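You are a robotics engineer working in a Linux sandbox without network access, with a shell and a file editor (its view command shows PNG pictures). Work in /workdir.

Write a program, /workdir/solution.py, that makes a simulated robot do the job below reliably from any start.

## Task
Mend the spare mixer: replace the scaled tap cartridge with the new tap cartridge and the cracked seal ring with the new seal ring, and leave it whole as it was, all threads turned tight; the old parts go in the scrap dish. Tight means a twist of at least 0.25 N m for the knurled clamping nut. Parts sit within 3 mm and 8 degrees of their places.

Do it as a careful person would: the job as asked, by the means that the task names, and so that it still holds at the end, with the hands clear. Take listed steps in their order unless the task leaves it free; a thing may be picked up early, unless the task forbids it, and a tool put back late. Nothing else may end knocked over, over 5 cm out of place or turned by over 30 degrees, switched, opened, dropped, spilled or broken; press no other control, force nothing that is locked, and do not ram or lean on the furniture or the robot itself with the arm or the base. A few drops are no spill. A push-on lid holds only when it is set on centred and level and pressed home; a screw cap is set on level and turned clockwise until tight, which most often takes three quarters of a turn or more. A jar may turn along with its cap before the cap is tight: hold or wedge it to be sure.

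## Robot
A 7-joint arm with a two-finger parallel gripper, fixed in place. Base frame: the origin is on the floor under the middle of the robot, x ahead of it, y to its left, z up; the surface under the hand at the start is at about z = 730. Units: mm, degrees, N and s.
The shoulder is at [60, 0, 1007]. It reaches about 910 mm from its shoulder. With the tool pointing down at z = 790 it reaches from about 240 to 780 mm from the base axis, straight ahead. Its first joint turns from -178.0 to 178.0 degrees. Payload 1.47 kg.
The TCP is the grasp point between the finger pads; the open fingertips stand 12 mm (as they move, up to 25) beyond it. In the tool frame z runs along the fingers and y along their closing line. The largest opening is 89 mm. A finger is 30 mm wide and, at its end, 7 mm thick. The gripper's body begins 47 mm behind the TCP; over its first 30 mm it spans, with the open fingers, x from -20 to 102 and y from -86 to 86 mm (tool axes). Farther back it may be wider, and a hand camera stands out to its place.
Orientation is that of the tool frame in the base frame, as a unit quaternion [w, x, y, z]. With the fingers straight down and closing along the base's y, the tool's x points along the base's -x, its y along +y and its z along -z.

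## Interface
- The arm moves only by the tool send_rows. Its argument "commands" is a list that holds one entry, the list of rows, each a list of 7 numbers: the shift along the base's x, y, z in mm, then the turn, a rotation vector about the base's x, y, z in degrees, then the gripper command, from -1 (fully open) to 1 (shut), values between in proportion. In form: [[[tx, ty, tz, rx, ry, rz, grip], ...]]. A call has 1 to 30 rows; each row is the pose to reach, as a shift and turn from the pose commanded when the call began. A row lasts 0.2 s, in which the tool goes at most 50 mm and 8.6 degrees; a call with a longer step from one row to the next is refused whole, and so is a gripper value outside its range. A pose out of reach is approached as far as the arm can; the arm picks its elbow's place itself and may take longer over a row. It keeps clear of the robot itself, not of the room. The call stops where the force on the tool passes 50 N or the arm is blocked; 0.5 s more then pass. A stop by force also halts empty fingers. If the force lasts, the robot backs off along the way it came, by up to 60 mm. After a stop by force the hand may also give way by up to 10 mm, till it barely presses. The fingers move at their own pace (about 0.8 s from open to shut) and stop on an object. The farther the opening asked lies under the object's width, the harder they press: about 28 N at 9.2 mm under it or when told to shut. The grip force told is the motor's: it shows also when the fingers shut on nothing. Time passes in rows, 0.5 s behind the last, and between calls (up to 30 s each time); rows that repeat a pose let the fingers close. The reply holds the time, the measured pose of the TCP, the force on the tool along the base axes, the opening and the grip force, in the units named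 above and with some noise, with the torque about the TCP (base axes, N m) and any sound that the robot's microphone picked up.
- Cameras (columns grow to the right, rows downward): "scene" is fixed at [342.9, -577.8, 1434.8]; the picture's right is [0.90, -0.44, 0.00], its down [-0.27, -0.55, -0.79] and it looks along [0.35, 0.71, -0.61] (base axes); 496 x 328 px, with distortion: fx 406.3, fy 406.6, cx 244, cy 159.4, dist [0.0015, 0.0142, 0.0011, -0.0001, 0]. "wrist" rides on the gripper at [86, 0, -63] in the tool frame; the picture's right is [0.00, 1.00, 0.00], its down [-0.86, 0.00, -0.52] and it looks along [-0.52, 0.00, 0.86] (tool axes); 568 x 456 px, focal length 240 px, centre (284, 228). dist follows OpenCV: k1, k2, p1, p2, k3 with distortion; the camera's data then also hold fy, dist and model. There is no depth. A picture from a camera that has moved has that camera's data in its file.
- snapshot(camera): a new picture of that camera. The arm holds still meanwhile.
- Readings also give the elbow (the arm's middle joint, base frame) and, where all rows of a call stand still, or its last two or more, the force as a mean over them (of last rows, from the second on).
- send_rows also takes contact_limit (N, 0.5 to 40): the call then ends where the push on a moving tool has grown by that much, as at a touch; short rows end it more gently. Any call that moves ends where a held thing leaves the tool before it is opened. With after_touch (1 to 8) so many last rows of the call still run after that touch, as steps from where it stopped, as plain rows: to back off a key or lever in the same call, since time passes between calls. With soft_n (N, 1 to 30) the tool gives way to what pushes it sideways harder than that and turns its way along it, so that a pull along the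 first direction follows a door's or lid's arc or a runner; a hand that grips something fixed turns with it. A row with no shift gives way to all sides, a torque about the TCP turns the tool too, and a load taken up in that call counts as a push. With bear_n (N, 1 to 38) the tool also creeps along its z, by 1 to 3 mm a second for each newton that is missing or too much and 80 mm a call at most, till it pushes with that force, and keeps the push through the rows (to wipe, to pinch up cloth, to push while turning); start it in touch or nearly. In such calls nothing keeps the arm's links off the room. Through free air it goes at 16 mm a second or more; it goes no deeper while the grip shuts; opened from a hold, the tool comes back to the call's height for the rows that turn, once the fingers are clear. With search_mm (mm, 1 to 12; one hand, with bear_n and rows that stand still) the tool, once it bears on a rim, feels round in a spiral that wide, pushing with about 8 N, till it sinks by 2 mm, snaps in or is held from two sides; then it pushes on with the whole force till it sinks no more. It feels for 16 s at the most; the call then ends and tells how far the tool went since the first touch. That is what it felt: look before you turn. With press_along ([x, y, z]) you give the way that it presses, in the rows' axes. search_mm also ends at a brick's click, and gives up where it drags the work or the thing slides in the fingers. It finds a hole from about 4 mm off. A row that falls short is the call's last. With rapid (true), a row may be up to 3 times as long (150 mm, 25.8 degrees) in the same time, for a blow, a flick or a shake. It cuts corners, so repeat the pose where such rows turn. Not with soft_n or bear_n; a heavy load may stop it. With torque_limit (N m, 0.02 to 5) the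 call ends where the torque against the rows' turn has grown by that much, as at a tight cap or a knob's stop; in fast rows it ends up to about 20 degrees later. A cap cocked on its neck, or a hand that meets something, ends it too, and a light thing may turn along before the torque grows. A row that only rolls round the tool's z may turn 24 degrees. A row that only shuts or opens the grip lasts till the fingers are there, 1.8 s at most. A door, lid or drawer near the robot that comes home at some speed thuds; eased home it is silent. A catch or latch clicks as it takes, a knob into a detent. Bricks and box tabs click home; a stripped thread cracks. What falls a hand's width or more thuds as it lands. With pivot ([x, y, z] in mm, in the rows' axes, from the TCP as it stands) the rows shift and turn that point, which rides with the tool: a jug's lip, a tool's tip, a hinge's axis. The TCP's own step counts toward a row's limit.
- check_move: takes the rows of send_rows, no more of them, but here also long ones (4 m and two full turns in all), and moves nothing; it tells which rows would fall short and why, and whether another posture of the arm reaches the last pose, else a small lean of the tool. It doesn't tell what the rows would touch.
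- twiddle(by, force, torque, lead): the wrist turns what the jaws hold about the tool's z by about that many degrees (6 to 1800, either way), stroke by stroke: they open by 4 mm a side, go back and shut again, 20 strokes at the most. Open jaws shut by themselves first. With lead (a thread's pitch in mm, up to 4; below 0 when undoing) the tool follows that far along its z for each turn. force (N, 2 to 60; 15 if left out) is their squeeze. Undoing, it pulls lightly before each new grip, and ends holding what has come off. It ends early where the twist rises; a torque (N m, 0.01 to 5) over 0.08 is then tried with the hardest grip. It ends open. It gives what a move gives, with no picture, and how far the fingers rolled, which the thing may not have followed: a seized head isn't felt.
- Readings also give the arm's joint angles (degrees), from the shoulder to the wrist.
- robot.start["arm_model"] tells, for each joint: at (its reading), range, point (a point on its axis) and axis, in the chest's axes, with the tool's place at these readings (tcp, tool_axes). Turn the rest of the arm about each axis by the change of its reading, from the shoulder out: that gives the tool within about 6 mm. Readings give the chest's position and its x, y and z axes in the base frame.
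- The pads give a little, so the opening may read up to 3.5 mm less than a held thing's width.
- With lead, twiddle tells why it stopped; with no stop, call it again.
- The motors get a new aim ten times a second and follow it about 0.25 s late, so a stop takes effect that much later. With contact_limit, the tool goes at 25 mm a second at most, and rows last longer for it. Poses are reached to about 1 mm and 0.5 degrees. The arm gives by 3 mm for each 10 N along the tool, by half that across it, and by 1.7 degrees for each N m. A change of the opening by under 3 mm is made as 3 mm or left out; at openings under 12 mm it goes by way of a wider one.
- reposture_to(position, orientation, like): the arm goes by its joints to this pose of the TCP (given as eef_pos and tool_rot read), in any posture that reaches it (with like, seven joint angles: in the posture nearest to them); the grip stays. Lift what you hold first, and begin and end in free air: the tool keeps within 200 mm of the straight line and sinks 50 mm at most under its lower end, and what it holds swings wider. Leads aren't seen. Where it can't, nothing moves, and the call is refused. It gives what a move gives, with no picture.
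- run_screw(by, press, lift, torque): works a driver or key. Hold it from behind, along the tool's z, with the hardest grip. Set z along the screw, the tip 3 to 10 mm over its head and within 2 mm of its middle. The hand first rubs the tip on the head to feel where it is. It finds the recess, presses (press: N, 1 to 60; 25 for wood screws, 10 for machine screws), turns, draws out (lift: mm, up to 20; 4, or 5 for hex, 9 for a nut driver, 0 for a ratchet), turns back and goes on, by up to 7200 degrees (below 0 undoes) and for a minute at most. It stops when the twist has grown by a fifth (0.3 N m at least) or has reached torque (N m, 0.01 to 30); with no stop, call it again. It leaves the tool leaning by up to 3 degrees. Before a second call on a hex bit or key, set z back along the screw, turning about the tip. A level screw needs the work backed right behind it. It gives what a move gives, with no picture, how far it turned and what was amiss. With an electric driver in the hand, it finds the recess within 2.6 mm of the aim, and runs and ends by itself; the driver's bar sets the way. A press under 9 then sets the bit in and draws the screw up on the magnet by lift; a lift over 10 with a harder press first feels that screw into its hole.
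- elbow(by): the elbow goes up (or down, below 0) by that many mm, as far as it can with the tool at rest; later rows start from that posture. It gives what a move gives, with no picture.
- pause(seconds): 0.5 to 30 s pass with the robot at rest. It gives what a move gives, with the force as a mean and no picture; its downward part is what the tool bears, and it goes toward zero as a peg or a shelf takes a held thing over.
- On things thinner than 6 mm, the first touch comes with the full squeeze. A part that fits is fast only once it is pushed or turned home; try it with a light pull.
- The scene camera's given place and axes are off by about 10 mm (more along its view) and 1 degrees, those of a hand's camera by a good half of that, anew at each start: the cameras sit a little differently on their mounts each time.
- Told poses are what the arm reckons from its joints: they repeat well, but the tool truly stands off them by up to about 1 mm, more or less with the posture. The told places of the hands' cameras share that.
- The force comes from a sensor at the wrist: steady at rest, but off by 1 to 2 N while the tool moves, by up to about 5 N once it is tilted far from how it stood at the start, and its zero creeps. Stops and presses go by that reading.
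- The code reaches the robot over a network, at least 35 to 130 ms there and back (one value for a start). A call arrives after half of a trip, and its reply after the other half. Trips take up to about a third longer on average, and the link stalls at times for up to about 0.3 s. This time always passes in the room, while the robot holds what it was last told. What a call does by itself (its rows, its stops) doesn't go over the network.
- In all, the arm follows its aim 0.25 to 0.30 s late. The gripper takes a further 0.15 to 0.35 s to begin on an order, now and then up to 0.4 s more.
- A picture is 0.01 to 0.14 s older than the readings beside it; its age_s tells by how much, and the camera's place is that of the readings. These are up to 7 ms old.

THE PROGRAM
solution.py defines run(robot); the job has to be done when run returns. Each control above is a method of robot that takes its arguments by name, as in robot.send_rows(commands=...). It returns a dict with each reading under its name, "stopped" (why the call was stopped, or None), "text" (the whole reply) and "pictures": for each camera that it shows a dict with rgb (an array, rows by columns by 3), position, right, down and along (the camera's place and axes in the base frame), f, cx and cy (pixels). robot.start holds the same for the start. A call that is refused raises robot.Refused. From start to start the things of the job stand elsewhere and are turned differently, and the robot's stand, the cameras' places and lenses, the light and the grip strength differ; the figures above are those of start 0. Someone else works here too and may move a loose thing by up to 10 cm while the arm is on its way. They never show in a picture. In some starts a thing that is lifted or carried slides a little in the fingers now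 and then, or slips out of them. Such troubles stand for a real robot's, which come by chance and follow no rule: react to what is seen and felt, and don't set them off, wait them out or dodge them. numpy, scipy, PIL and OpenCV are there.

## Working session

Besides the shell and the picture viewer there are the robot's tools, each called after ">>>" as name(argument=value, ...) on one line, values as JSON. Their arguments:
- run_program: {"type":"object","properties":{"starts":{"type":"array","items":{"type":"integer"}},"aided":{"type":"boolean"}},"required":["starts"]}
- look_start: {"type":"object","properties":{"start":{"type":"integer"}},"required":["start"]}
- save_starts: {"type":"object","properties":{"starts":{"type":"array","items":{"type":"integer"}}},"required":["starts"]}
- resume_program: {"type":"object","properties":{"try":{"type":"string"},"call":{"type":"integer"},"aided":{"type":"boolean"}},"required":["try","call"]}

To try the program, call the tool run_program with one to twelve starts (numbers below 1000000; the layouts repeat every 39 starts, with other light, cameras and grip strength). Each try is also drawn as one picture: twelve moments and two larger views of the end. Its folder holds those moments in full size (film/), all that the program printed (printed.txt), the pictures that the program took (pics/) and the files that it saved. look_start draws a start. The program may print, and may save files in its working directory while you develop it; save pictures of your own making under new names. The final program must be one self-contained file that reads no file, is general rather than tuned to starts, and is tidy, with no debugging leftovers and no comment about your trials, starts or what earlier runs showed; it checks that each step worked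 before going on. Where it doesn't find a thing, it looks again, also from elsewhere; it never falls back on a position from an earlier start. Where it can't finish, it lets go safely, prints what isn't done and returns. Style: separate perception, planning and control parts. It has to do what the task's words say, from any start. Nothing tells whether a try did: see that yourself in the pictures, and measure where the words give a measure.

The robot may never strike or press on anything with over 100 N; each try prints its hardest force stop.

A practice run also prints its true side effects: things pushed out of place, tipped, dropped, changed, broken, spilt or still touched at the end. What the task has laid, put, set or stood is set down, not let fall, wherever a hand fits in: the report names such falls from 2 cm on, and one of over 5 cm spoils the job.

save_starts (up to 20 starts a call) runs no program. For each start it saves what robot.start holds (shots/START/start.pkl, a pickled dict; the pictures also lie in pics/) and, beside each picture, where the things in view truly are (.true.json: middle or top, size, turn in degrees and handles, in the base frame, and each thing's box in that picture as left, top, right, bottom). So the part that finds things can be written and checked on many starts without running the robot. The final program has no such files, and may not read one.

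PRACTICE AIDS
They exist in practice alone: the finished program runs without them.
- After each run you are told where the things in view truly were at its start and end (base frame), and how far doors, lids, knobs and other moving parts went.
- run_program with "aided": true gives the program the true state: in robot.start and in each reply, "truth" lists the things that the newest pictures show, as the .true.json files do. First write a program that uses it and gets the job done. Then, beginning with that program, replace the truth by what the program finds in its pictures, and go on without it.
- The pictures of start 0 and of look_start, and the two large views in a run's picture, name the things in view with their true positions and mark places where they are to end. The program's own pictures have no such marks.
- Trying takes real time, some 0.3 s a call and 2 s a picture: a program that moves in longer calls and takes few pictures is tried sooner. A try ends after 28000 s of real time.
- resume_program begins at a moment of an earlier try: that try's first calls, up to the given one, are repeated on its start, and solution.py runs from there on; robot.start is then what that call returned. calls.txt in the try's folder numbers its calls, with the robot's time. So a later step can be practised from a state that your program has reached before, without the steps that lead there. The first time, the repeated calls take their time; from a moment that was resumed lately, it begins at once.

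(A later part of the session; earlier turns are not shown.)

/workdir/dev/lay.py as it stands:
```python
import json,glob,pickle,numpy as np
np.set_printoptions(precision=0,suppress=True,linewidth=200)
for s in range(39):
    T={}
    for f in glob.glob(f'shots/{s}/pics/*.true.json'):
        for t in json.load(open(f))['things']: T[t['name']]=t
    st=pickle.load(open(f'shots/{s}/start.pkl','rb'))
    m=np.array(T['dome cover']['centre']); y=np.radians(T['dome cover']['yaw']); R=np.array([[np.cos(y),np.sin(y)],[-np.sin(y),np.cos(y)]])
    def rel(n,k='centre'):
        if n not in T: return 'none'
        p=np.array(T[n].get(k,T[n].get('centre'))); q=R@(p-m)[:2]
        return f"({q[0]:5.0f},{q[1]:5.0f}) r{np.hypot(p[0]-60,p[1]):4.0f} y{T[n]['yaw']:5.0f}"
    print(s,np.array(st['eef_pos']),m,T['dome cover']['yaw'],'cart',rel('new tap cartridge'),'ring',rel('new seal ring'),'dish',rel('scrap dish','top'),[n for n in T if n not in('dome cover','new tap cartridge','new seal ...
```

```bash
cd /workdir; for i in 12 13 14 15 16; do echo "--- e$i"; cat dev/e$i.py; done; for r in 020 021 022 023 024; do echo "=== $r"; grep -v TRUTH runs/${r}_start1/printed.txt | cut -c1-300 | head -40; done
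```

```text
--- e12
def run(robot):
    a=A(robot); a.snap('z','scene'); T=a.truth
    mx,my=615,7.6
    R=rz(-90)@DOWN
    cx,cy=714,239; cyaw=-175
    # rib direction = yaw-90; tool yaw such that rib faces away from camera
    ty=cyaw-90
    a.go([cx,cy,965]); a.roll(ty+90); a.width(60); a.go([cx,cy,830]); a.snap('k00'); a.go([cx,cy,784],tag='dn'); a.width(0,tag='grip'); a.snap('k01')
    a.go([cx,cy,980],step=20); a.go([mx,my,980],rz(-180)@DOWN); a.go([mx,my,908],tag='pre'); a.snap('k02'); a.tr('new tap')
    a.touch(-40,6,step=1.5); a.snap('k03'); a.tr('new tap')
    a.width(55); a.go([mx,my,965]); a.snap('k04'); a.tr('new tap')
    x,y=506,96
    a.go([x,y,965],R); a.width(60); a.go([x,y,756]); a.width(0,tag='grip'); a.go([x,y,965],step=20); a.go([mx,my,965]); a.go([mx,my,920]); a.snap('k05'); a.tr('new seal')
    for i in range(12):
        r=a.touch(-2,4,step=1); a.snap(f'k{i+6:02d}'); a.tr('new seal')
        if r['stopped']: break
--- e13
def run(robot):
    a=A(robot); a.snap('z','scene'); T=a.truth
    mx,my=615,7.6
    R=rz(-90)@DOWN
    a.width(0); a.go([mx+17,my,882],R,tag='pre'); a.touch(-16,2,step=0.6,tag='rim'); a.go([mx+17,my,885])
    a.width(18); a.go([mx+17.5,my,885],R,tag='pre'); a.snap('k00')
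    a.touch(-24.5,5,step=2); a.snap('k01'); a.tr('crack')
    for i in range(8):
        a.go(a.cp+[-0.7,0,0],tag='side',hold=2)
        if a.F[0]>2.5: break
    a.snap('k02'); a.tr('crack')
    for i in range(7):
        r=a.go(a.cp+[0,0,2],step=1,tag='up'); a.snap(f'k{i+3:02d}'); a.tr('crack')
        if r['stopped']: break
    rows=[[1.5*(i+1),0,0,0,0,0,1-2*(18-3*(i+1))/89] for i in range(3)]
    a.rows(rows,tag='close'); a.snap('k19'); a.tr('crack')
    a.width(0,tag='shut'); a.snap('k20'); a.tr('crack')
    a.go(a.cp+[0,0,10],step=2,tag='up'); a.snap('k21'); a.tr('crack')
    a.go(a.cp+[0,0,60],step=10,tag='up'); a.snap('k22'); a.tr('crack')
--- e14
def run(robot):
    a=A(robot); a.snap('z','scene'); T=a.truth
    mx,my=615,7.6
    R=rz(-180)@DOWN
    a.width(62); a.go([mx,my,930],R); a.go([mx,my,857]); a.width(0,tag='ring'); a.snap('k00'); a.tr('crack')
    a.go([mx,my,887],step=3,tag='up'); a.snap('k01'); a.tr('crack')
    a.go([mx+8,my,887],step=2,tag='shift'); a.snap('k02'); a.tr('crack')
    a.touch(-6,2,step=0.5); a.snap('k03'); a.tr('crack')
    a.width(58,tag='open'); a.snap('k04'); a.tr('crack','scaled')
    a.go([mx,my,930]); a.width(30); a.snap('k05'); a.go([mx,my,900]); a.width(0,tag='stem'); a.snap('k06'); a.tr('crack','scaled')
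    a.go([mx,my,940],step=3,tag='up'); a.snap('k07'); a.tr('crack','scaled')
    a.go([mx,my,1000],step=10,tag='up'); a.snap('k08'); a.tr('crack','scaled')
    a.go([612,-200,1000],step=30,tag='over'); a.snap('k09'); a.tr('crack','scaled')
--- e15
def run(robot):
    a=A(robot,1); a.snap('z','scene'); T=a.truth
    mx,my=615,7.6
    R=rz(-180)@DOWN
    x,y=500,-200
    a.go([x,y,1000],R); a.go([x,y,815]); a.touch(-14,3,step=1); a.snap('k00'); a.tr('crack','scaled')
    a.width(62); a.snap('k01'); a.tr('crack','scaled')
    c=np.array([x+4,y,759.5])
    a.go(c+[0,0,19]); a.width(0,tag='ring'); a.snap('k02'); a.tr('crack','scaled')
    def pose(c,th):
        Rr=ry(th)@R
        return c-Rr[:,2]*19,Rr
    for cc,th in (([x+4,y,762],0),([x+3,y,765],-14),([x+1,y,766],-28),([x,y,766],-30),([x,y,755],-30),([x,y,744],-30)):
        a.go(*pose(np.array(cc),th),step=3,astep=3,tag='lev'); a.snap(f'k1{-th}_{cc[2]}'); a.tr('crack','scaled')
    a.width(60); a.go(a.cp-a.cR[:,2]*90); a.snap('k03'); a.tr('crack','scaled')
    a.go([x,y,965],R)
    # new cartridge
    cx,cy=714,239
    a.go([cx-20,cy-20,965],rz(-135)@DOWN);a.go([cx,cy,900],rz(-85)@DOWN,tag='t');
    a.roll(-180,tag='roll'); a.width(60); a.go([cx,cy,830],rz(-265)@DOWN); a.snap('k20'); a.go([cx,cy,784],tag='dn'); a.width(0,tag='grip'); a.snap('k21'); a.tr('new tap')
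    a.go([cx,cy,900],step=20); a.go([cx-30,cy-30,970],step=20); a.go([mx,my,970],rz(-180)@DOWN); a.go([mx,my,910],tag='pre'); a.snap('k22'); a.tr('new tap')
    a.touch(-40,6,step=1.5); a.snap('k23'); a.tr('new tap')
--- e16
def run(robot):
    a=A(robot,1); a.snap('z','scene'); T=a.truth
    mx,my=615,7.6
    a.rows([[0,0,0,0,0,0,1]]*3,'search',bear_n=8,search_mm=4); a.snap('k00'); a.tr('new tap')
    a.touch(-30,8,step=1.5); a.snap('k01'); a.tr('new tap')
    a.width(55); a.snap('k02'); a.tr('new tap')
    R=rz(-90)@DOWN
    a.go([*a.cp[:2],965]); x,y=506,96
    a.go([x,y,965],R); a.width(60); a.go([x,y,756]); a.width(0,tag='grip'); a.go([x,y,965],step=20); a.go([mx,my,965]); a.go([mx,my,916]); a.snap('k05'); a.tr('new seal')
    a.go([mx,my,904],step=2,tag='stem'); a.snap('k06'); a.tr('new seal')
    a.width(44,tag='w44'); a.snap('k07'); a.tr('new seal')
    a.width(0,tag='w0'); a.snap('k08'); a.tr('new seal')
    a.touch(-30,4,step=1.5); a.snap('k09'); a.tr('new seal')
    a.touch(-20,4,step=1); a.snap('k10'); a.tr('new seal')
=== 020
[3 pre] p=[631.7   7.  885. ] y=-90.2 F=[ 0.5  0.5 -0.2] Tz=0.0 w=23.8 g=0 j7=-86 
[5 touch] p=[631.8   7.  858.6] y=-90.1 F=[ 0.6  0.3 -0.3] Tz=0.01 w=23.8 g=0 j7=-86 
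[8 w12] p=[631.3   7.1 858.4] y=-90.1 F=[-1.6 -0.6 -0.2] Tz=0.05 w=12.5 g=2 j7=-86 
[10 w11] p=[631.2   7.3 858.7] y=-89.8 F=[-1.4 -0.3 -0.3] Tz=0.1 w=12.9 g=4 j7=-86 
[12 w10] p=[631.2   7.3 858.9] y=-89.7 F=[-1.3 -0.6 -0.5] Tz=0.13 w=12.5 g=8 j7=-86 
[14 up] p=[631.2   7.3 858.9] y=-89.7 F=[-0.5 -2.  -4.6] Tz=0.15 w=12.5 g=7 j7=-86 
[16 up] p=[631.2   7.4 858.9] y=-89.7 F=[ 0.8 -2.3 -8.9] Tz=0.15 w=12.5 g=8 j7=-86 
[18 up] p=[631.2   7.4 859. ] y=-89.7 F=[  2.6  -2.2 -12.3] Tz=0.15 w=12.1 g=8 j7=-86 
[20 up] p=[631.3   7.3 859.2] y=-89.7 F=[  4.5  -2.2 -15.4] Tz=0.15 w=12.1 g=8 j7=-86 
[22 up] p=[631.3   7.3 859.5] y=-89.8 F=[  5.6  -2.1 -17.1] Tz=0.1 w=12.1 g=8 j7=-86 
[24 up] p=[631.4   7.1 860.4] y=-89.8 F=[  6.6  -2.1 -18.9] Tz=0.08 w=12.1 g=8 j7=-86 
[26 up] p=[631.6   7.1 862.5] y=-89.8 F=[-1.7 -1.1 -3. ] Tz=0.0 w=12.5 g=8 j7=-86 stops so far: 1, the hardest at 50 N | stopped in row 3: the force on the tool passed its limit at 50 N (the readings are from after the stop)
[28 shut] p=[631.5   7.1 862.5] y=-89.8 F=[ 0.4  0.7 -0.8] Tz=0.0 w=12.1 g=28 j7=-86 stops so far: 1, the hardest at 50 N
[30 up] p=[631.4   7.1 862.5] y=-89.8 F=[  8.8   0.8 -17.1] Tz=0.02 w=12.1 g=28 j7=-86 stops so far: 1, the hardest at 50 N
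[32 up] p=[630.3   6.9 864.3] y=-89.8 F=[-0.1  0.1 -0.1] Tz=0.0 w=21.8 g=0 j7=-86 stops so far: 2, the hardest at 56 N | stopped in row 3: the force on the tool passed its limit at 56 N (the readings are from after the stop)
=== 021
[3 pre] p=[631.5   7.4 881.4] y=-90.2 F=[ 0.3  0.4 -0.3] Tz=0.01 w=0.0 g=21 j7=-86 
[4 rim] p=[631.3   7.1 872.1] y=-90.2 F=[0.  0.3 0.3] Tz=0.02 w=0.0 g=21 j7=-86 stopped in row 20: the force on the tool changed by as much as was asked
[7 pre] p=[631.9   7.4 884.9] y=-90.2 F=[ 0.6  0.4 -0.5] Tz=0.02 w=17.9 g=0 j7=-86 
[9 touch] p=[631.9   7.3 860.3] y=-90.2 F=[ 0.6  0.3 -0.3] Tz=0.02 w=17.9 g=0 j7=-86 
[11 side] p=[631.9   7.3 860.7] y=-90.2 F=[ 0.5  0.4 -0.2] Tz=0.01 w=17.9 g=0 j7=-86 
[12 side] p=[631.4   7.8 860.7] y=-90.2 F=[ 0.6  0.3 -0.3] Tz=0.01 w=17.9 g=0 j7=-86 
[13 side] p=[629.5   7.3 860.7] y=-90.2 F=[ 0.6  0.4 -0.3] Tz=0.0 w=17.9 g=0 j7=-86 
[14 side] p=[629.5   7.3 860.7] y=-90.2 F=[ 0.5  0.4 -0.3] Tz=0.0 w=17.9 g=0 j7=-86 
[15 side] p=[628.8   8.  860.5] y=-90.2 F=[ 0.6  0.5 -0.4] Tz=0.01 w=17.9 g=0 j7=-86 
[16 side] p=[628.3   7.2 860.6] y=-90.2 F=[ 1.1  0.8 -0.6] Tz=0.0 w=17.9 g=0 j7=-86 
[17 side] p=[628.    7.3 860.7] y=-90.2 F=[ 3.  -0.4 -0.9] Tz=0.0 w=18.3 g=2 j7=-86 
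[19 up] p=[627.9   7.1 861. ] y=-90.2 F=[ 4.7 -0.3 -3.3] Tz=0.0 w=18.7 g=2 j7=-86 
[21 up] p=[628.2   7.5 863.8] y=-90.2 F=[ 2.3  0.3 -1.3] Tz=0.01 w=18.3 g=1 j7=-86 
[23 up] p=[628.1   7.4 864.9] y=-90.2 F=[ 4.  -0.2 -2.8] Tz=0.01 w=18.3 g=2 j7=-86 
[25 up] p=[628.1   7.3 867.8] y=-90.2 F=[ 2.   0.2 -1.5] Tz=0.01 w=18.3 g=1 j7=-86 
[27 up] p=[628.    7.7 869.4] y=-90.2 F=[ 3.   0.  -2.1] Tz=0.02 w=18.3 g=1 j7=-86 
[29 up] p=[627.6   7.6 872.2] y=-90.1 F=[ 0.4  0.2 -0.4] Tz=0.01 w=17.9 g=0 j7=-86 
[31 up] p=[627.5   7.4 874.2] y=-90.1 F=[ 0.5  0.3 -0.6] Tz=0.01 w=17.9 g=0 j7=-86 
[33 close] p=[631.8   7.4 874.1] y=-89.7 F=[ 0.6  0.5 -0.5] Tz=0.01 w=9.8 g=0 j7=-86 
[35 shut] p=[631.8   7.3 874.1] y=-90.2 F=[ 0.5  0.4 -0.6] Tz=0.0 w=0.0 g=23 j7=-86 
[37 up] p=[631.9   7.2 884.7] y=-90.2 F=[ 0.7  0.3 -0.5] Tz=0.0 w=0.0 g=24 j7=-86 
[39 up] p=[631.8   7.4 944.8] y=-90.2 F=[ 0.3  0.4 -0.5] Tz=0.01 w=0.0 g=23 j7=-87 
=== 022
[5 ring] p=[614.6   7.9 857.7] y=-180.0 F=[ 0.4  0.3 -0.1] Tz=0.02 w=47.2 g=28 j7=1 
[7 up] p=[614.7   7.4 886.9] y=-180.0 F=[ 0.5  0.4 -0.5] Tz=0.0 w=47.2 g=28 j7=1 
[9 shift] p=[622.7   7.5 886.8] y=-180.0 F=[ 0.6  0.4 -0.6] Tz=0.0 w=47.2 g=28 j7=1 
[11 touch] p=[622.8   7.5 885.7] y=-180.0 F=[0.4 0.6 0.1] Tz=0.0 w=47.2 g=28 j7=1 stopped in row 6: the force on the tool changed by as much as was asked
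[13 open] p=[622.8   7.5 885.7] y=-180.0 F=[ 0.5  0.5 -0.4] Tz=-0.01 w=58.5 g=0 j7=1 
[19 stem] p=[614.4   7.6 899.6] y=-180.0 F=[ 0.4  0.4 -0.3] Tz=0.02 w=9.4 g=28 j7=1 
[21 up] p=[615.    7.3 939.7] y=-180.0 F=[ 0.5  0.4 -1. ] Tz=-0.01 w=9.4 g=28 j7=1 
[23 up] p=[614.5   7.8 999.7] y=-180.0 F=[ 0.4  0.3 -1.1] Tz=0.0 w=9.4 g=28 j7=1 
[25 over] p=[ 611.8 -200.2 1000.2] y=-180.0 F=[ 0.6  0.6 -0.8] Tz=0.01 w=9.4 g=28 j7=-22 
=== 023
[4 touch] p=[ 500.1 -200.1  807.7] y=180.0 F=[0.5 0.5 0.1] Tz=0.02 w=9.4 g=28 j7=-27 stopped in row 11: the force on the tool changed by as much as was asked
[9 ring] p=[ 503.6 -199.3  778.3] y=180.0 F=[ 0.7  0.3 -0.4] Tz=0.0 w=47.2 g=28 j7=-28 
[11 lev] p=[ 503.7 -199.4  780.7] y=180.0 F=[ 0.6  0.4 -0.6] Tz=0.01 w=47.2 g=27 j7=-28 
[13 lev] p=[ 498.9 -199.4  784. ] y=180.0 F=[ 0.3  0.6 -0.6] Tz=0.0 w=47.2 g=28 j7=-43 
[15 lev] p=[ 492.2 -199.9  782.7] y=-179.9 F=[ 0.3  0.3 -0.5] Tz=-0.01 w=47.2 g=27 j7=-93 
[17 lev] p=[ 490.9 -199.1  782.3] y=-179.8 F=[-0.2  0.7 -0.7] Tz=-0.04 w=47.2 g=28 j7=-106 
[19 lev] p=[ 490.8 -199.4  771.3] y=-179.8 F=[ 0.2  0.6 -0.8] Tz=-0.03 w=47.2 g=28 j7=-120 
[21 lev] p=[ 490.7 -199.9  760.2] y=-179.8 F=[ 0.1  0.2 -0.6] Tz=-0.01 w=47.2 g=28 j7=-133 
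[28 t] p=[713.8 238.9 899.7] y=-85.1 F=[ 0.2  0.6 -0.5] Tz=0.01 w=60.5 g=0 j7=-61 
[29 roll] p=[713.6 240.4 899.6] y=94.9 F=[ 0.3  0.4 -0.6] Tz=0.0 w=60.5 g=0 j7=114 
[33 dn] p=[713.9 239.3 784.2] y=95.2 F=[ 0.5  0.5 -0.5] Tz=0.0 w=60.5 g=0 j7=117 
[34 grip] p=[713.9 239.2 784.3] y=95.2 F=[ 0.4  0.4 -0.5] Tz=0.0 w=34.7 g=28 j7=117 
[39 pre] p=[615.1   8.5 909.6] y=180.0 F=[ 0.3  0.4 -0.9] Tz=0.02 w=34.7 g=27 j7=20 
[41 touch] p=[615.3   7.8 902.3] y=-179.9 F=[0.  0.3 0.4] Tz=0.02 w=34.7 g=27 j7=20 stopped in row 9: the force on the tool changed by as much as was asked
=== 024
[2 search] p=[612.1   7.6 876.3] y=179.3 F=[ 0.4  0.2 -0.2] Tz=0.02 w=34.7 g=27 j7=21 the tool went since the first touch: [-3.3, -0.3, -25.9] | stopped in row 3: it sank and bears again, or is held from two sides
[4 touch] p=[612.    7.6 876.3] y=179.3 F=[0.1 0.4 0.1] Tz=0.02 w=34.7 g=28 j7=21 stopped in row 4: the force on the tool changed by as much as was asked
[12 grip] p=[505.9  96.1 755.3] y=-90.0 F=[ 0.5  0.3 -0.3] Tz=0.01 w=21.4 g=28 j7=-44 
[17 stem] p=[614.9   7.4 903.5] y=-90.0 F=[ 0.6  0.4 -0.5] Tz=0.01 w=39.4 g=28 j7=-65 
[19 w44] p=[615.    7.4 903.6] y=-90.0 F=[ 0.6  0.2 -0.4] Tz=0.01 w=60.8 g=18 j7=-65 
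[21 w0] p=[615.    7.4 903.6] y=-90.0 F=[ 0.6  0.3 -0.4] Tz=0.02 w=61.6 g=25 j7=-65 
[23 touch] p=[619.    7.6 882.7] y=-90.2 F=[ 5.9 -0.4  8.1] Tz=0.03 w=50.3 g=7 j7=-64 stopped in row 20: the force on the tool changed by as much as was asked
[25 touch] p=[618.4   8.  881.9] y=-90.2 F=[ 0.6  0.2 -0.4] Tz=0.02 w=49.9 g=26 j7=-64 stopped in row 3: the force on the tool changed by as much as was asked
```

```bash
cd /workdir; python3 dev/lay.py; cat shots/0/pics/000_wrist.true.json | head -70
```

```text
0 [ 445. -138. 1169.] [665.  58. 854.] -90.0 cart ( -200,    9) r 666 y   98 ring (   22, -194) r 413 y   53 dish (  226,   41) r 667 y  -92 []
1 [ 334. -229. 1174.] [615.   8. 854.] -90.0 cart ( -231,   99) r 696 y -175 ring (  -88, -109) r 456 y   70 dish (  190,   17) r 600 y  -67 []
2 [ 382.   87. 1080.] [615.  58. 854.] -90.0 cart ( -161,  111) r 701 y -176 ring ( -164, -145) r 466 y  -30 dish (  239,   15) r 598 y -123 []
3 [ 363.  147. 1129.] [615.   8. 854.] -90.0 cart (  105,   58) r 621 y   35 ring ( -198,  124) r 710 y   57 dish (  226,  -94) r 510 y  -65 []
4 [ 418. -129. 1073.] [715.  58. 854.] -90.0 cart (   40, -195) r 460 y    2 ring ( -132,  -41) r 643 y   96 dish (  186,  -42) r 626 y  -66 []
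5 [ 392. -252. 1067.] [715.  58. 854.] -90.0 cart ( -100,   27) r 700 y  -40 ring (  -96, -236) r 446 y -160 dish (  357,  -13) r 708 y  -83 []
6 [ 411. -141. 1114.] [ 440. -500.  854.] -135.0 cart (  -44, -161) r 463 y  110 ring (   68,   58) r 697 y  129 dish (  220,  -47) r 651 y -107 []
7 [ 391.   18. 1154.] [665. 107. 854.] -90.0 cart ( -283, -149) r 600 y   -7 ring (  -25, -126) r 497 y   90 dish (  243,   -5) r 615 y  -62 []
8 [ 353. -254. 1152.] [615. 108. 854.] -90.0 cart ( -204,  131) r 754 y  -19 ring (  -63, -203) r 391 y   35 dish (  297,  -66) r 524 y  -65 []
9 [ 312.  -75. 1163.] [665. 158. 854.] -90.0 cart ( -254,  107) r 823 y   -4 ring ( -193,  -18) r 684 y   38 dish (  213,  -23) r 585 y -109 []
10 [ 391.  -27. 1133.] [715. 108. 854.] -90.0 cart (   18,   92) r 752 y  -32 ring (  -97,   39) r 724 y  171 dish (  240,  -36) r 633 y  -88 []
11 [ 389. -257. 1149.] [615.  58. 854.] -90.0 cart ( -148,   32) r 622 y  153 ring ( -138,  -56) r 536 y -133 dish (  292, -115) r 498 y -122 []
12 [ 391.    8. 1155.] [615.  57. 854.] -90.0 cart (  -40, -112) r 453 y  -45 ring ( -109,  -10) r 570 y  -57 dish (  213,   18) r 594 y  -68 []
13 [ 371.   56. 1079.] [615.  58. 854.] -90.0 cart ( -210,  -92) r 535 y    6 ring (  -39,  -94) r 471 y  177 dish (  258,   -6) r 584 y -122 []
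14 [ 382.   88. 1107.] [665.  58. 854.] -90.0 cart (  -38,  -86) r 528 y  -59 ring (   18,   76) r 682 y  -86 dish (  221,    8) r 634 y -111 []
15 [ 406.  -49. 1131.] [715.  58. 854.] -90.0 cart (  -74, -100) r 570 y  -10 ring (  -99,   73) r 745 y -140 dish (  243,  -99) r 586 y  -52 []
16 [ 400.  233. 1167.] [665. 158. 854.] -90.0 cart (  136,   45) r 650 y   47 ring ( -136, -166) r 528 y  169 dish (  286, -115) r 506 y  -54 []
17 [ 367.  283. 1134.] [615. -42. 854.] -90.0 cart ( -146,  -13) r 552 y   37 ring (  -39, -202) r 353 y   76 dish (  215, -134) r 493 y -110 []
18 [ 355.  -73. 1168.] [615.   8. 854.] -90.0 cart ( -189,   -9) r 580 y   48 ring (   49,  -72) r 485 y    9 dish (  210,  -83) r 513 y  -63 []
19 [ 388.   53. 1169.] [715.   8. 854.] -90.0 cart (  -94,  -42) r 621 y   74 ring (  -11, -163) r 492 y   45 dish (  313,   18) r 739 y -108 []
20 [ 369.  129. 1107.] [615. 108. 854.] -90.0 cart (  118,  -29) r 526 y    7 ring (  -86,   64) r 649 y  -10 dish (  293, -102) r 489 y  -65 []
21 [ 302.  104. 1172.] [665. 108. 854.] -90.0 cart ( -148,   13) r 669 y  -91 ring (  -20,  -77) r 543 y -146 dish (  277,  -99) r 533 y -119 []
22 [ 385.  -71. 1114.] [715.  58. 854.] -90.0 cart (  100, -150) r 507 y    8 ring (  166,  -31) r 633 y  150 dish (  315,  -19) r 686 y  -91 []
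23 [ 372.  121. 1115.] [615. 158. 854.] -90.0 cart ( -151,    1) r 636 y   61 ring ( -122, -146) r 496 y  -79 dish (  205,  -63) r 494 y  -73 []
24 [ 378.  103. 1156.] [615.   8. 854.] -90.0 cart (  -94, -156) r 412 y  127 ring ( -223,  -60) r 546 y  136 dish (  265,    1) r 613 y  -78 []
25 [ 371. -160. 1081.] [615. -43. 854.] -90.0 cart ( -128,  101) r 661 y -133 ring ( -154,   -7) r 559 y  -93 dish (  259, -126) r 525 y -100 []
26 [ 429. -249. 1160.] [615.   7. 854.] -90.0 cart ( -262,   -8) r 610 y   46 ring ( -160,  137) r 712 y  146 dish (  260,    2) r 612 y -130 []
27 [ 359.  292. 1095.] [615.  57. 854.] -90.0 cart (   60,   71) r 626 y -124 ring (  -95, -134) r 448 y  -21 dish (  276, -112) r 494 y  -94 []
28 [ 378.  -71. 1157.] [715.  58. 854.] -90.0 cart ( -212,  -21) r 689 y   38 ring (   52,  -79) r 576 y  111 dish (  251,  -15) r 668 y -127 []
29 [ 388.  124. 1123.] [665.   8. 854.] -90.0 cart (  116,  -79) r 537 y -120 ring (  -45, -200) r 408 y  176 dish (  259,  -10) r 646 y -126 []
30 [ 450.  248. 1116.] [615. -92. 854.] -90.0 cart ( -220, -188) r 389 y  115 ring (   -4,   91) r 652 y -137 dish (  178,    3) r 620 y -113 []
31 [ 367. -120. 1162.] [665. 108. 854.] -90.0 cart (   15,  -69) r 544 y   15 ring ( -206,  -13) r 670 y -121 dish (  269,  -35) r 592 y  -86 []
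32 [ 362.  393. 1106.] [665. 108. 854.] -90.0 cart (   55,   56) r 663 y  -54 ring (  -19,   91) r 707 y  -33 dish (  355,  -31) r 625 y -119 []
33 [ 391.  -16. 1104.] [665.  57. 854.] -90.0 cart ( -241,   55) r 724 y   69 ring ( -146,   11) r 649 y -155 dish (  235,  -70) r 564 y  -98 []
34 [ 307.  223. 1152.] [665. 108. 854.] -90.0 cart (   40,   78) r 686 y  166 ring ( -174,  -37) r 634 y  148 dish (  214,  -38) r 577 y -114 []
35 [ 356.  296. 1110.] [665. -43. 854.] -90.0 cart ( -185,  -52) r 571 y  -52 ring (  -76,   59) r 665 y  -30 dish (  202, -114) r 549 y  -85 []
36 [ 371.  276. 1102.] [615.   7. 854.] -90.0 cart ( -125, -173) r 404 y   80 ring (   24, -152) r 403 y  -46 dish (  299,   90) r 708 y  -93 []
37 [ 358.  -74. 1092.] [665.  58. 854.] -90.0 cart (   19, -239) r 368 y   84 ring ( -192,   90) r 739 y   49 dish (  259, -118) r 527 y -129 []
38 [ 399.  208. 1066.] [665. 108. 854.] -90.0 cart ( -254,  -46) r 666 y   44 ring (  -91,  114) r 746 y  107 dish (  184, -104) r 507 y  -96 []
{"time_s": 0.0, "things": [{"name": "new tap cartridge", "centre": [674.0, 258.0, 764.0], "size": [35.0, 37.0, 68.0], "yaw": 98.0, "tilt": 0, "foot_top_z": [730.0, 798.0], "box": [438, 222, 465, 245]}, {"name": "new seal ring", "centre": [471.0, 36.0, 734.0], "size": [47.0, 47.0, 8.0], "yaw": 53.0, "tilt": 0, "foot_top_z": [730.0, 738.0], "box": [358, 133, 383, 158]}, {"name": "dome cover", "centre": [665.0, 58.0, 854.0], "size": [53.0, 53.0, 41.0], "yaw": -90.0, "tilt": 0, "foot_top_z": [834.0, 875.0], "box": [367, 242, 399, 268]}, {"name": "tap handle", "centre": [665.0, 19.0, 889.0], "size": [122.0, 44.0, 26.0], "yaw": -90.0, "tilt": 0, "foot_top_z": [876.0, 902.0], "box": [338, 256, 404, 282]}, {"name": "scrap dish", "top": [706.0, -168.0, 734.0], "size": [154.0, 114.0],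 "yaw": -92.0}]}
```

```bash
cd /workdir; for i in 6 7 8 9 10 11; do echo "--- e$i"; cat dev/e$i.py; done; for r in 013 014 015 016 017 018 019; do echo "=== $r"; cat runs/${r}_start1/printed.txt | cut -c1-200 | grep -v -E "scaled|dome|handle|nut" | head -24; done
```

```text
--- e6
def run(robot):
    a=A(robot,-0.5)
    m=np.array([665,58,854.])
    R=rz(-90)@DOWN
    for w in [44,40,36,0]:
        a.width(w)
    a.snap('r4')
    for i in range(8):
        a.rows([[0,0,2.5,0,0,0,a.grip],[0,0,5,0,0,0,a.grip]],'pull')
    a.snap('r5')
    a.go([m[0],m[1],950],R,step=15); a.snap('r6'); a.tr('crack','scaled')
    a.go([720,-205,950],R)
    a.go([720,-205,775],R);a.touch(-25,3); a.width(60); a.go([720,-205,950],R); a.snap('s0')
    a.go([m[0],m[1],950],R)
    a.width(50)
    R=rz(0)@DOWN
    a.go([m[0],m[1],874],rz(-90)@DOWN); a.snap('c0')
    a.width(0); a.snap('c1')
    for i in range(8):
        a.rows([[0,0,1.5,0,0,0,a.grip],[0,0,3,0,0,0,a.grip]],'pull')
    a.go([m[0],m[1],950],step=15); a.snap('c2'); a.tr('crack','scaled')
--- e7
def run(robot):
    a=A(robot)
    R=rz(-90)@DOWN
    print(robot.check_move(commands=[[[300,200,-200,0,0,-90,-1],[500,400,-380,0,0,-90,-1]]]))
    r=robot.reposture_to(position=[500,0,1000],orientation=[0,0.7071,0.7071,0],like=[0,0,0,80,0,80,-90]); a.upd(r,'rep'); print(r['joint angles'],r['tool_rot'])
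    def err(t): return np.r_[a.p-t,Rot.from_matrix(a.R@R.T).as_rotvec(degrees=True)]
    for t in [[615,8,960],[615,8,930],[500,150,800],[500,150,770],[740,200,900],[400,-100,800]]:
        t=np.array(t,float)
        a.go(t,R,tag=None); print('go',err(t))
        a.rows([[0]*6+[-1]]*2); print('  wait',err(t))
        a.rows([[0]*6+[-1]]*2); print('  wait',err(t))
        for k in range(4):
            e=err(t)
            a.rows([[*(-e),-1]]*3); print('  fix',err(t))
--- e8
def run(robot):
    a=A(robot); T=a.truth
    mx,my=T['dome cover']['centre'][:2]
    R=rz(-90)@DOWN
    def over(x,y,z=965): a.go([*a.cp[:2],z]); a.go([x,y,z],R)
    def park(x,y,z,w):
        over(x,y); a.go([x,y,z+8]); a.touch(-20,3,tag=None); a.width(w); a.go([x,y,850])
    def pull(tag):
        a.go(a.cp+[0,0,12],step=2,tag=tag)
        a.go([mx,my,965],step=15)
    a.rep([mx,my,1000],-90,-90)
    a.width(66); a.go([mx,my,901]); a.width(0,tag='handle'); pull('pull')
    park(430,-60,755,66)
    over(mx,my); a.width(74); a.go([mx,my,862]); a.width(0,tag='dome'); pull('pull')
    park(430,60,758,74)
    over(mx,my); a.width(66); a.go([mx,my,869]);
    a.roll(-230,tag='back')
    for k in range(4):
        a.width(0,tag='grip')
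        a.roll(280,1.5*280/360,tag='undo',step=15)
        if k<3:
            a.width(58); a.roll(-280)
    pull('pull')
    park(430,180,757,66)
    over(mx,my); a.width(40); a.go([mx,my,930],rz(-180)@DOWN); a.snap('a2'); a.width(55); a.go([mx,my,876]); a.width(0,tag='cart'); a.snap('a3')
    for i in range(10): a.go(a.cp+[0,0,3],step=1.5,tag='pull')
    a.go([mx,my,965],step=15,tag='up'); a.snap('a4'); a.tr('scaled','crack')
    dx,dy=T['scrap dish'].get('top',T['scrap dish'].get('centre'))[:2]
    park(dx+5,dy-25,790,55); a.snap('a5'); a.tr('scaled')
    over(mx,my); a.width(89); a.go([mx,my,900]); a.snap('b0')
    a.look([mx,my,845],130,-90,65); a.snap('b1')
    a.look([mx,my,845],130,-30,65); a.snap('b2')
    a.look([mx,my,845],150,-90,0); a.snap('b3')
    over(mx,my,950)
--- e9
def run(robot):
    a=A(robot,1); T=a.truth
    a.go([615,8,890],step=5,tag='up')
    for i in range(16):
        r=a.go(a.cp+[0,0,4],step=2,tag='pull'); a.snap(f'k{i:02d}'); a.tr('crack')
        if r['stopped']: break
--- e10
def run(robot):
    a=A(robot); T=a.truth
    x,y=T['new seal ring']['centre'][:2]
    a.rep([x,y,950],-90,-90)
    for i,w in enumerate([44,41,38,34,28,20,0]):
        x,y=a.truth['new seal ring']['centre'][:2]
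        a.width(60); a.go([x,y,755])
        a.width(w,3,tag=f'w{w}'); a.snap(f'k{i+1:02d}')
        a.go([x,y,775],step=5,tag='up'); a.snap(f'l{i+1:02d}'); a.tr('new seal')
        if a.truth['new seal ring']['centre'][2]>740: a.go([x,y,756],step=5)
        a.width(60); a.go([x,y,780]); a.snap('z')
--- e11
def run(robot):
    a=A(robot); T=a.truth
    mx,my=615,7.6
    R=rz(-90)@DOWN
    a.width(60); a.go([mx,my,858],R); a.width(0,tag='grip'); a.snap('k00')
    a.go([mx,my,868],step=3,tag='up')
    for i in range(14):
        r=a.go(a.cp+[0,0,1.5],step=.75,tag='pull'); a.snap(f'k{i+1:02d}'); a.tr('crack')
        if r['stopped'] or a.w<40: break
    a.width(0,tag='grip'); a.snap('k20'); a.tr('crack')
    a.go([mx,my,940],step=15,tag='up'); a.snap('k21'); a.tr('crack')
=== 013
[1 up] p=[615.1   7.9 890.1] y=-90.3 F=[ 0.4  0.4 -0.4] Tz=0.01 w=47.2 g=28 j7=-46 
[2 pull] p=[615.3   8.  893.9] y=-90.3 F=[ 0.6  0.2 -0.5] Tz=0.0 w=47.2 g=27 j7=-46 
   TRUTH cracked seal ring [616.0, 6.0, 874.0] -90.0 0 [870.0, 878.0]
[4 pull] p=[615.5   7.9 898.4] y=-90.3 F=[ 0.5  0.3 -0.5] Tz=0.01 w=47.2 g=28 j7=-46 
   TRUTH cracked seal ring [616.0, 6.0, 878.0] -90.0 0 [874.0, 882.0]
[6 pull] p=[615.3   7.9 902.1] y=-90.3 F=[ 0.5  0.5 -0.7] Tz=0.0 w=47.2 g=28 j7=-46 
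   TRUTH cracked seal ring [615.0, 6.0, 882.0] -90.0 0 [878.0, 886.0]
[8 pull] p=[615.2   7.5 906.2] y=-90.3 F=[ 0.5  0.6 -0.5] Tz=0.0 w=47.2 g=28 j7=-46 
   TRUTH cracked seal ring [615.0, 6.0, 886.0] -90.0 0 [882.0, 891.0]
[10 pull] p=[615.3   7.6 909.7] y=-90.3 F=[ 0.5  0.5 -0.4] Tz=0.0 w=47.2 g=28 j7=-46 
   TRUTH cracked seal ring [615.0, 6.0, 890.0] -90.0 0 [886.0, 894.0]
[12 pull] p=[615.8   7.4 914.2] y=-90.5 F=[ 0.8  0.3 -0.4] Tz=0.01 w=26.9 g=0 j7=-46 stopped in row 3: the held thing left the tool
   TRUTH cracked seal ring [618.0, 5.0, 855.0] -94.0 30 [836.0, 875.0]
=== 014
[1 rep] p=[505.6  96.  949.6] y=-90.2 F=[0.3 0.2 0. ] Tz=0.0 w=88.9 g=0 j7=-78 
[3 down] p=[506.2  95.8 754.5] y=-90.2 F=[0.3 0.2 0.2] Tz=0.0 w=60.1 g=0 j7=-77 
[5 w50] p=[506.2  95.8 754.7] y=-90.2 F=[0.2 0.2 0.1] Tz=0.0 w=49.9 g=0 j7=-77 
   TRUTH new seal ring [506.0, 96.0, 734.0] 70.0 0 [730.0, 738.0]
[7 up] p=[505.9  96.  775.1] y=-90.2 F=[0.1 0.1 0.1] Tz=0.0 w=49.9 g=0 j7=-77 
   TRUTH new seal ring [506.0, 96.0, 734.0] 70.0 0 [730.0, 738.0]
[9 dn] p=[506.3  96.2 754.1] y=-90.2 F=[0.3 0.1 0.1] Tz=0.0 w=49.9 g=0 j7=-77 
[10 w46] p=[506.4  96.3 754.2] y=-90.2 F=[0.4 0.1 0.5] Tz=0.01 w=46.4 g=1 j7=-77 
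   TRUTH new seal ring [507.0, 96.0, 734.0] 69.0 0 [730.0, 738.0]
[12 up] p=[506.   96.3 775.1] y=-90.2 F=[0.1 0.1 0. ] Tz=0.0 w=46.0 g=0 j7=-77 
   TRUTH new seal ring [506.0, 96.0, 734.0] 69.0 0 [730.0, 738.0]
[14 dn] p=[506.8  96.2 760. ] y=-90.2 F=[-3.7 -0.9 12.1] Tz=0.04 w=47.2 g=4 j7=-77 
[15 w43] p=[506.3  96.2 760.3] y=-90.2 F=[-5.5 -1.3 14.1] Tz=0.01 w=45.2 g=8 j7=-77 
   TRUTH new seal ring [506.0, 96.0, 734.0] 69.0 0 [730.0, 738.0]
[17 up] p=[505.4  95.9 766.9] y=-90.2 F=[0.3 0.1 0.1] Tz=0.0 w=42.9 g=0 j7=-77 stopped in row 4: the held thing left the tool
   TRUTH new seal ring [506.0, 96.0, 734.0] 69.0 0 [730.0, 738.0]
[19 dn] p=[506.5  96.2 761. ] y=-90.2 F=[-5.3 -1.3 14.6] Tz=0.02 w=44.5 g=4 j7=-77 
[20 w40] p=[508.3  96.3 761.9] y=-90.2 F=[-0.7 -0.2  1.7] Tz=-0.01 w=39.4 g=0 j7=-77 stopped in row 3: the held thing left the tool
   TRUTH new seal ring [506.0, 96.0, 734.0] 69.0 0 [730.0, 738.0]
[22 up] p=[506.4  96.4 774.2] y=-90.2 F=[0.2 0.1 0.1] Tz=0.01 w=39.4 g=0 j7=-77 
   TRUTH new seal ring [506.0, 96.0, 734.0] 69.0 0 [730.0, 738.0]
[24 dn] p=[507.7  96.2 761.4] y=-90.2 F=[-3.7 -0.8 16.1] Tz=0.02 w=41.0 g=3 j7=-77 
[25 w37] p=[508.   96.3 761.7] y=-90.2 F=[-4.7 -0.7 16.6] Tz=0.01 w=38.2 g=6 j7=-77 
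   TRUTH new seal ring [506.0, 96.0, 734.0] 69.0 0 [730.0, 738.0]
=== 015
[1 rep] p=[505.6  96.  949.6] y=-90.2 F=[0.3 0.2 0. ] Tz=0.0 w=88.9 g=0 j7=-78 
[4 w44] p=[506.1  96.  755.1] y=-90.2 F=[0.2 0.1 0. ] Tz=-0.01 w=44.5 g=1 j7=-77 
[6 up] p=[505.9  95.9 774.9] y=-90.2 F=[0.1 0.1 0.2] Tz=0.0 w=44.1 g=0 j7=-77 
   TRUTH new seal ring [507.0, 96.0, 734.0] 68.0 0 [730.0, 738.0]
[13 w41] p=[506.7  96.2 755. ] y=-90.2 F=[0.1 0.2 0.3] Tz=0.0 w=41.3 g=1 j7=-77 
[15 up] p=[506.9  96.1 775.3] y=-90.2 F=[0.3 0.1 0.1] Tz=0.0 w=41.0 g=0 j7=-77 
   TRUTH new seal ring [507.0, 96.0, 734.0] 66.0 0 [730.0, 738.0]
[22 w38] p=[507.3  96.3 755.1] y=-90.2 F=[0.4 0.  1.4] Tz=-0.01 w=38.2 g=1 j7=-77 
[24 up] p=[507.1  96.3 775.1] y=-90.2 F=[0.4 0.  0.1] Tz=0.0 w=37.8 g=0 j7=-77 
   TRUTH new seal ring [507.0, 96.0, 734.0] 67.0 0 [730.0, 738.0]
[31 w34] p=[506.7  95.7 755.1] y=-90.2 F=[0.2 0.1 0.2] Tz=0.02 w=34.3 g=1 j7=-77 
[33 up] p=[506.6  95.7 775.1] y=-90.2 F=[0.3 0.2 0. ] Tz=0.0 w=33.9 g=0 j7=-77 
   TRUTH new seal ring [506.0, 95.0, 734.0] 67.0 0 [730.0, 738.0]
[40 w28] p=[506.   95.  755.5] y=-90.2 F=[-0.3  0.2  1.7] Tz=-0.01 w=28.5 g=1 j7=-77 
[42 up] p=[505.7  95.1 774.8] y=-90.2 F=[0.4 0.2 0. ] Tz=0.01 w=28.1 g=0 j7=-77 
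   TRUTH new seal ring [507.0, 95.0, 734.0] 68.0 0 [730.0, 738.0]
[49 w20] p=[507.2  95.  755.5] y=-90.2 F=[0.9 0.3 1.4] Tz=0.01 w=22.6 g=8 j7=-77 
[51 up] p=[506.8  95.  774.7] y=-90.2 F=[ 0.6  0.1 -0.1] Tz=0.01 w=22.6 g=8 j7=-77 
   TRUTH new seal ring [507.0, 96.0, 754.0] 67.0 0 [750.0, 758.0]
[59 w0] p=[507.2  96.3 756.7] y=-90.2 F=[-1.1 -0.3  5. ] Tz=0.01 w=21.4 g=26 j7=-76 
[61 up] p=[506.7  96.2 775. ] y=-90.2 F=[ 0.5  0.1 -0.1] Tz=0.0 w=21.4 g=26 j7=-76 
   TRUTH new seal ring [507.0, 96.0, 752.0] 67.0 0 [748.0, 756.0]
=== 016
[1 rep] p=[ 615.     8.6 1000.3] y=-89.8 F=[0.2 0.1 0.3] Tz=0.01 w=88.9 g=0 j7=-89 
[5 pull] p=[615.4   8.1 913.1] y=-89.8 F=[ 0.1  0.2 -1.2] Tz=-0.01 w=44.1 g=27 j7=-89 heard: pop
[18 pull] p=[615.1   8.  873.9] y=-89.8 F=[ 0.2  0.1 -0.3] Tz=0.01 w=52.6 g=28 j7=-89 heard: pop
[30 back] p=[614.8   7.8 869.3] y=39.8 F=[0.5 0.4 0.4] Tz=0.01 w=65.9 g=0 j7=129 
[31 grip] p=[614.9   7.5 869.3] y=40.0 F=[0.1 0.4 2. ] Tz=0.05 w=47.2 g=27 j7=129 
[32 undo] p=[615.    6.8 870.8] y=-39.5 F=[ 0.4 -2.9 -0.7] Tz=-0.04 w=47.2 g=28 j7=-136 
[35 grip] p=[614.9   7.4 870. ] y=40.0 F=[-2.8 -1.3  1.5] Tz=0.04 w=47.2 g=28 j7=129 
[36 undo] p=[615.3   6.8 871.1] y=-39.9 F=[-0.2 -2.8 -0.2] Tz=-0.03 w=47.2 g=28 j7=-136 
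[39 grip] p=[615.1   7.5 871.1] y=40.1 F=[ 0.4  0.  -0.1] Tz=0.03 w=46.8 g=28 j7=129 
[40 undo] p=[614.9   6.7 872.3] y=-39.8 F=[ 0.9 -2.5 -0.8] Tz=-0.02 w=46.8 g=28 j7=-136 
[43 grip] p=[615.1   7.6 872.5] y=40.0 F=[0.4 0.2 0.1] Tz=0.02 w=47.2 g=28 j7=129 
[44 undo] p=[615.3   7.  873.5] y=-39.7 F=[-0.3 -2.6 -0.8] Tz=0.01 w=47.2 g=28 j7=-136 
[45 pull] p=[615.2   8.  885.7] y=-40.0 F=[ 0.6  0.1 -1.3] Tz=0.0 w=47.2 g=27 j7=-136 
[60 cart] p=[615.2   7.4 875.7] y=179.9 F=[ 0.2  0.  -0.2] Tz=0.01 w=34.7 g=28 j7=1 
[62 pull] p=[615.2   7.6 878.4] y=179.9 F=[ 0.1 -1.1 -1.4] Tz=0.01 w=34.7 g=28 j7=1 
[63 pull] p=[615.3   7.5 881.9] y=179.9 F=[ 0.1 -0.3 -0.8] Tz=0.02 w=34.7 g=28 j7=1 
[64 pull] p=[615.    7.5 885.5] y=179.9 F=[ 0.4 -0.3 -0.6] Tz=0.01 w=34.7 g=28 j7=1 
[65 pull] p=[615.3   7.2 887.3] y=179.9 F=[ 0.3  0.1 -1. ] Tz=0.02 w=34.7 g=28 j7=1 
[66 pull] p=[615.    7.3 890.8] y=179.9 F=[ 0.6  0.2 -1.2] Tz=-0.01 w=34.7 g=27 j7=1 
[67 pull] p=[615.6   7.4 894. ] y=179.9 F=[ 0.1 -0.9 -0.8] Tz=0.0 w=34.7 g=28 j7=1 
[68 pull] p=[615.2   7.5 896.6] y=179.9 F=[ 0.9 -0.3 -1.3] Tz=0.0 w=34.7 g=28 j7=1 
[69 pull] p=[615.    7.5 899.5] y=179.9 F=[ 0.7  0.3 -1.1] Tz=0.01 w=34.7 g=28 j7=1 
[70 pull] p=[615.2   7.7 902.5] y=179.9 F=[ 0.6  0.6 -0.9] Tz=0.0 w=34.7 g=28 j7=1 
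[71 pull] p=[614.9   7.8 906.1] y=179.9 F=[ 0.5  0.6 -1. ] Tz=0.0 w=34.7 g=28 j7=1 
=== 017
[3 grip] p=[614.5   7.3 857.8] y=-90.2 F=[ 0.5  0.4 -0.3] Tz=0.01 w=47.2 g=28 j7=-86 
[5 up] p=[614.6   7.8 868.3] y=-90.2 F=[ 0.5  0.4 -0.6] Tz=0.01 w=47.2 g=27 j7=-86 
[6 pull] p=[614.7   7.8 869.5] y=-90.2 F=[ 0.6  0.3 -0.6] Tz=0.01 w=47.2 g=28 j7=-86 
   TRUTH cracked seal ring [615.0, 8.0, 848.0] -90.0 0 [844.0, 852.0]
[8 pull] p=[614.6   7.5 870.3] y=-90.1 F=[-7.  -0.2 23.2] Tz=0.06 w=42.9 g=17 j7=-86 stops so far: 1, the hardest at 50 N | stopped in row 3: the force on the tool passed its limit at 50 N (the readin
   TRUTH cracked seal ring [615.0, 8.0, 848.0] -90.0 0 [844.0, 852.0]
[10 grip] p=[614.6   7.5 870.2] y=-90.1 F=[-2.8  0.3  2.6] Tz=0.01 w=42.9 g=24 j7=-86 stops so far: 2, the hardest at 50 N | stopped in row 2: the force on the tool passed its limit at 50 N (the readi
   TRUTH cracked seal ring [615.0, 8.0, 848.0] -90.0 0 [844.0, 852.0]
[12 up] p=[615.    7.2 873.4] y=-90.0 F=[ 4.2  1.3 -3.2] Tz=-0.01 w=44.9 g=28 j7=-87 stops so far: 3, the hardest at 50 N | stopped in row 4: the force on the tool passed its limit at 50 N (the readin
   TRUTH cracked seal ring [615.0, 8.0, 849.0] -90.0 0 [845.0, 854.0]
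=== 018
[7 dn] p=[714.  238.8 783.6] y=-93.6 F=[ 0.6  0.4 -0.6] Tz=0.01 w=59.7 g=0 j7=-53 
[8 grip] p=[714.1 238.7 783.7] y=-93.6 F=[ 0.7  0.4 -0.3] Tz=0.01 w=34.3 g=28 j7=-53 
!! None 327.0, 97.1, 1096.0]
out of reach, approached as far as the arm can: row 10 (row 10: the arm is stretched; short by 18.0 mm and 0.0 degrees)
joints allow a turn about the tool's z of: [240.0, -110.0]
chest position: [-0.0, -0.0, 1007.1]
chest axes: [[1.0, 0.0, 0.0], [0.0, 1.0, 0.0], [0.0, 0.0, 1.0]]
[12 pre] p=[614.4   7.7 906.7] y=180.0 F=[ 0.4  0.4 -0.9] Tz=0.01 w=34.3 g=28 j7=6 
   TRUTH new tap cartridge [614.0, 9.0, 887.0] 99.0 1 [853.0, 921.0]
[14 touch] p=[615.4   6.9 883.4] y=180.0 F=[ 3.1 -0.7  0.2] Tz=0.02 w=34.3 g=28 j7=6 stopped in row 20: the force on the tool changed by as much as was asked
   TRUTH new tap cartridge [615.0, 8.0, 864.0] 99.0 1 [829.0, 898.0]
   TRUTH new tap cartridge [614.0, 8.0, 862.0] 99.0 4 [827.0, 898.0]
[22 grip] p=[505.5  96.5 756.3] y=-90.1 F=[0.2 0.4 1.3] Tz=0.01 w=21.4 g=28 j7=-65 
   TRUTH new seal ring [615.0, 7.0, 897.0] 68.0 1 [893.0, 902.0]
[27 touch] p=[615.3   7.7 917.6] y=-90.1 F=[ 0.5  0.3 -0.5] Tz=0.01 w=36.3 g=29 j7=-83 
   TRUTH new seal ring [616.0, 7.0, 895.0] 68.0 1 [891.0, 900.0]
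[29 touch] p=[615.1   7.7 915.7] y=-90.1 F=[ 0.4  0.4 -0.5] Tz=0.02 w=37.8 g=28 j7=-83 
   TRUTH new seal ring [617.0, 7.0, 894.0] 68.0 1 [889.0, 898.0]
[31 touch] p=[615.1   7.6 913.4] y=-90.1 F=[ 0.6  0.4 -0.5] Tz=0.01 w=38.6 g=28 j7=-83 
   TRUTH new seal ring [617.0, 7.0, 892.0] 68.0 1 [887.0, 896.0]
[33 touch] p=[615.2   7.7 911.7] y=-90.1 F=[ 0.5  0.4 -0.4] Tz=0.01 w=39.4 g=28 j7=-83 
   TRUTH new seal ring [617.0, 8.0, 890.0] 68.0 1 [885.0, 894.0]
[35 touch] p=[615.2   7.9 909.6] y=-90.1 F=[ 0.5  0.6 -0.4] Tz=0.0 w=39.4 g=28 j7=-83 
   TRUTH new seal ring [617.0, 8.0, 888.0] 68.0 1 [883.0, 892.0]
=== 019
[3 pre] p=[631.    8.  884.4] y=-90.2 F=[ 0.3  0.5 -0.4] Tz=0.02 w=23.8 g=0 j7=-86 
[5 touch] p=[631.    7.1 858.5] y=-90.2 F=[ 0.5  0.4 -0.5] Tz=0.03 w=23.8 g=0 j7=-86 
   TRUTH cracked seal ring [615.0, 8.0, 836.0] -90.0 0 [832.0, 840.0]
[7 w17] p=[631.    7.1 858.6] y=-90.2 F=[ 0.3  0.3 -0.3] Tz=0.02 w=16.8 g=0 j7=-86 
[9 w15] p=[631.    7.1 858.6] y=-90.2 F=[ 0.4  0.4 -0.3] Tz=0.02 w=14.8 g=0 j7=-86 
[11 w14] p=[631.1   7.  858.6] y=-90.1 F=[ 0.4  0.3 -0.3] Tz=0.02 w=13.7 g=0 j7=-86 
   TRUTH cracked seal ring [615.0, 8.0, 836.0] -90.0 0 [832.0, 840.0]
[13 up] p=[630.9   7.3 861.1] y=-90.2 F=[ 0.6  0.4 -0.6] Tz=0.01 w=13.7 g=0 j7=-86 
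   TRUTH cracked seal ring [615.0, 8.0, 836.0] -90.0 0 [832.0, 840.0]
[15 up] p=[630.9   6.9 863.1] y=-90.2 F=[ 0.5  0.5 -0.5] Tz=0.02 w=13.7 g=0 j7=-86 
   TRUTH cracked seal ring [614.0, 8.0, 836.0] -91.0 0 [832.0, 840.0]
[17 up] p=[630.5   7.1 864.9] y=-90.2 F=[ 0.5  0.4 -0.5] Tz=0.02 w=13.7 g=0 j7=-86 
   TRUTH cracked seal ring [614.0, 8.0, 836.0] -91.0 0 [832.0, 840.0]
[19 up] p=[630.9   7.4 866.8] y=-90.1 F=[ 0.2 -0.1 -0.6] Tz=0.01 w=13.7 g=0 j7=-86 
   TRUTH cracked seal ring [614.0, 8.0, 836.0] -91.0 0 [832.0, 840.0]
[21 up] p=[630.9   7.5 869. ] y=-90.2 F=[ 0.3  0.  -0.9] Tz=0.02 w=13.7 g=0 j7=-86 
   TRUTH cracked seal ring [614.0, 8.0, 836.0] -91.0 0 [832.0, 840.0]
[23 up] p=[630.8   7.5 871. ] y=-90.2 F=[ 0.4  0.2 -0.6] Tz=0.01 w=13.7 g=0 j7=-86 
   TRUTH cracked seal ring [614.0, 8.0, 836.0] -91.0 0 [832.0, 840.0]
[25 up] p=[630.4   7.4 873.1] y=-90.2 F=[ 0.5  0.5 -0.6] Tz=0.01 w=13.7 g=0 j7=-86 
   TRUTH cracked seal ring [614.0, 8.0, 836.0] -91.0 0 [832.0, 840.0]
[27 up] p=[630.3   7.2 874.9] y=-90.2 F=[ 0.3  0.4 -0.6] Tz=0.01 w=13.7 g=0 j7=-86 
   TRUTH cracked seal ring [614.0, 8.0, 836.0] -91.0 0 [832.0, 840.0]
[29 shut] p=[630.3   7.2 874.8] y=-90.2 F=[ 0.4  0.5 -0.5] Tz=0.01 w=0.0 g=22 j7=-86 
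```

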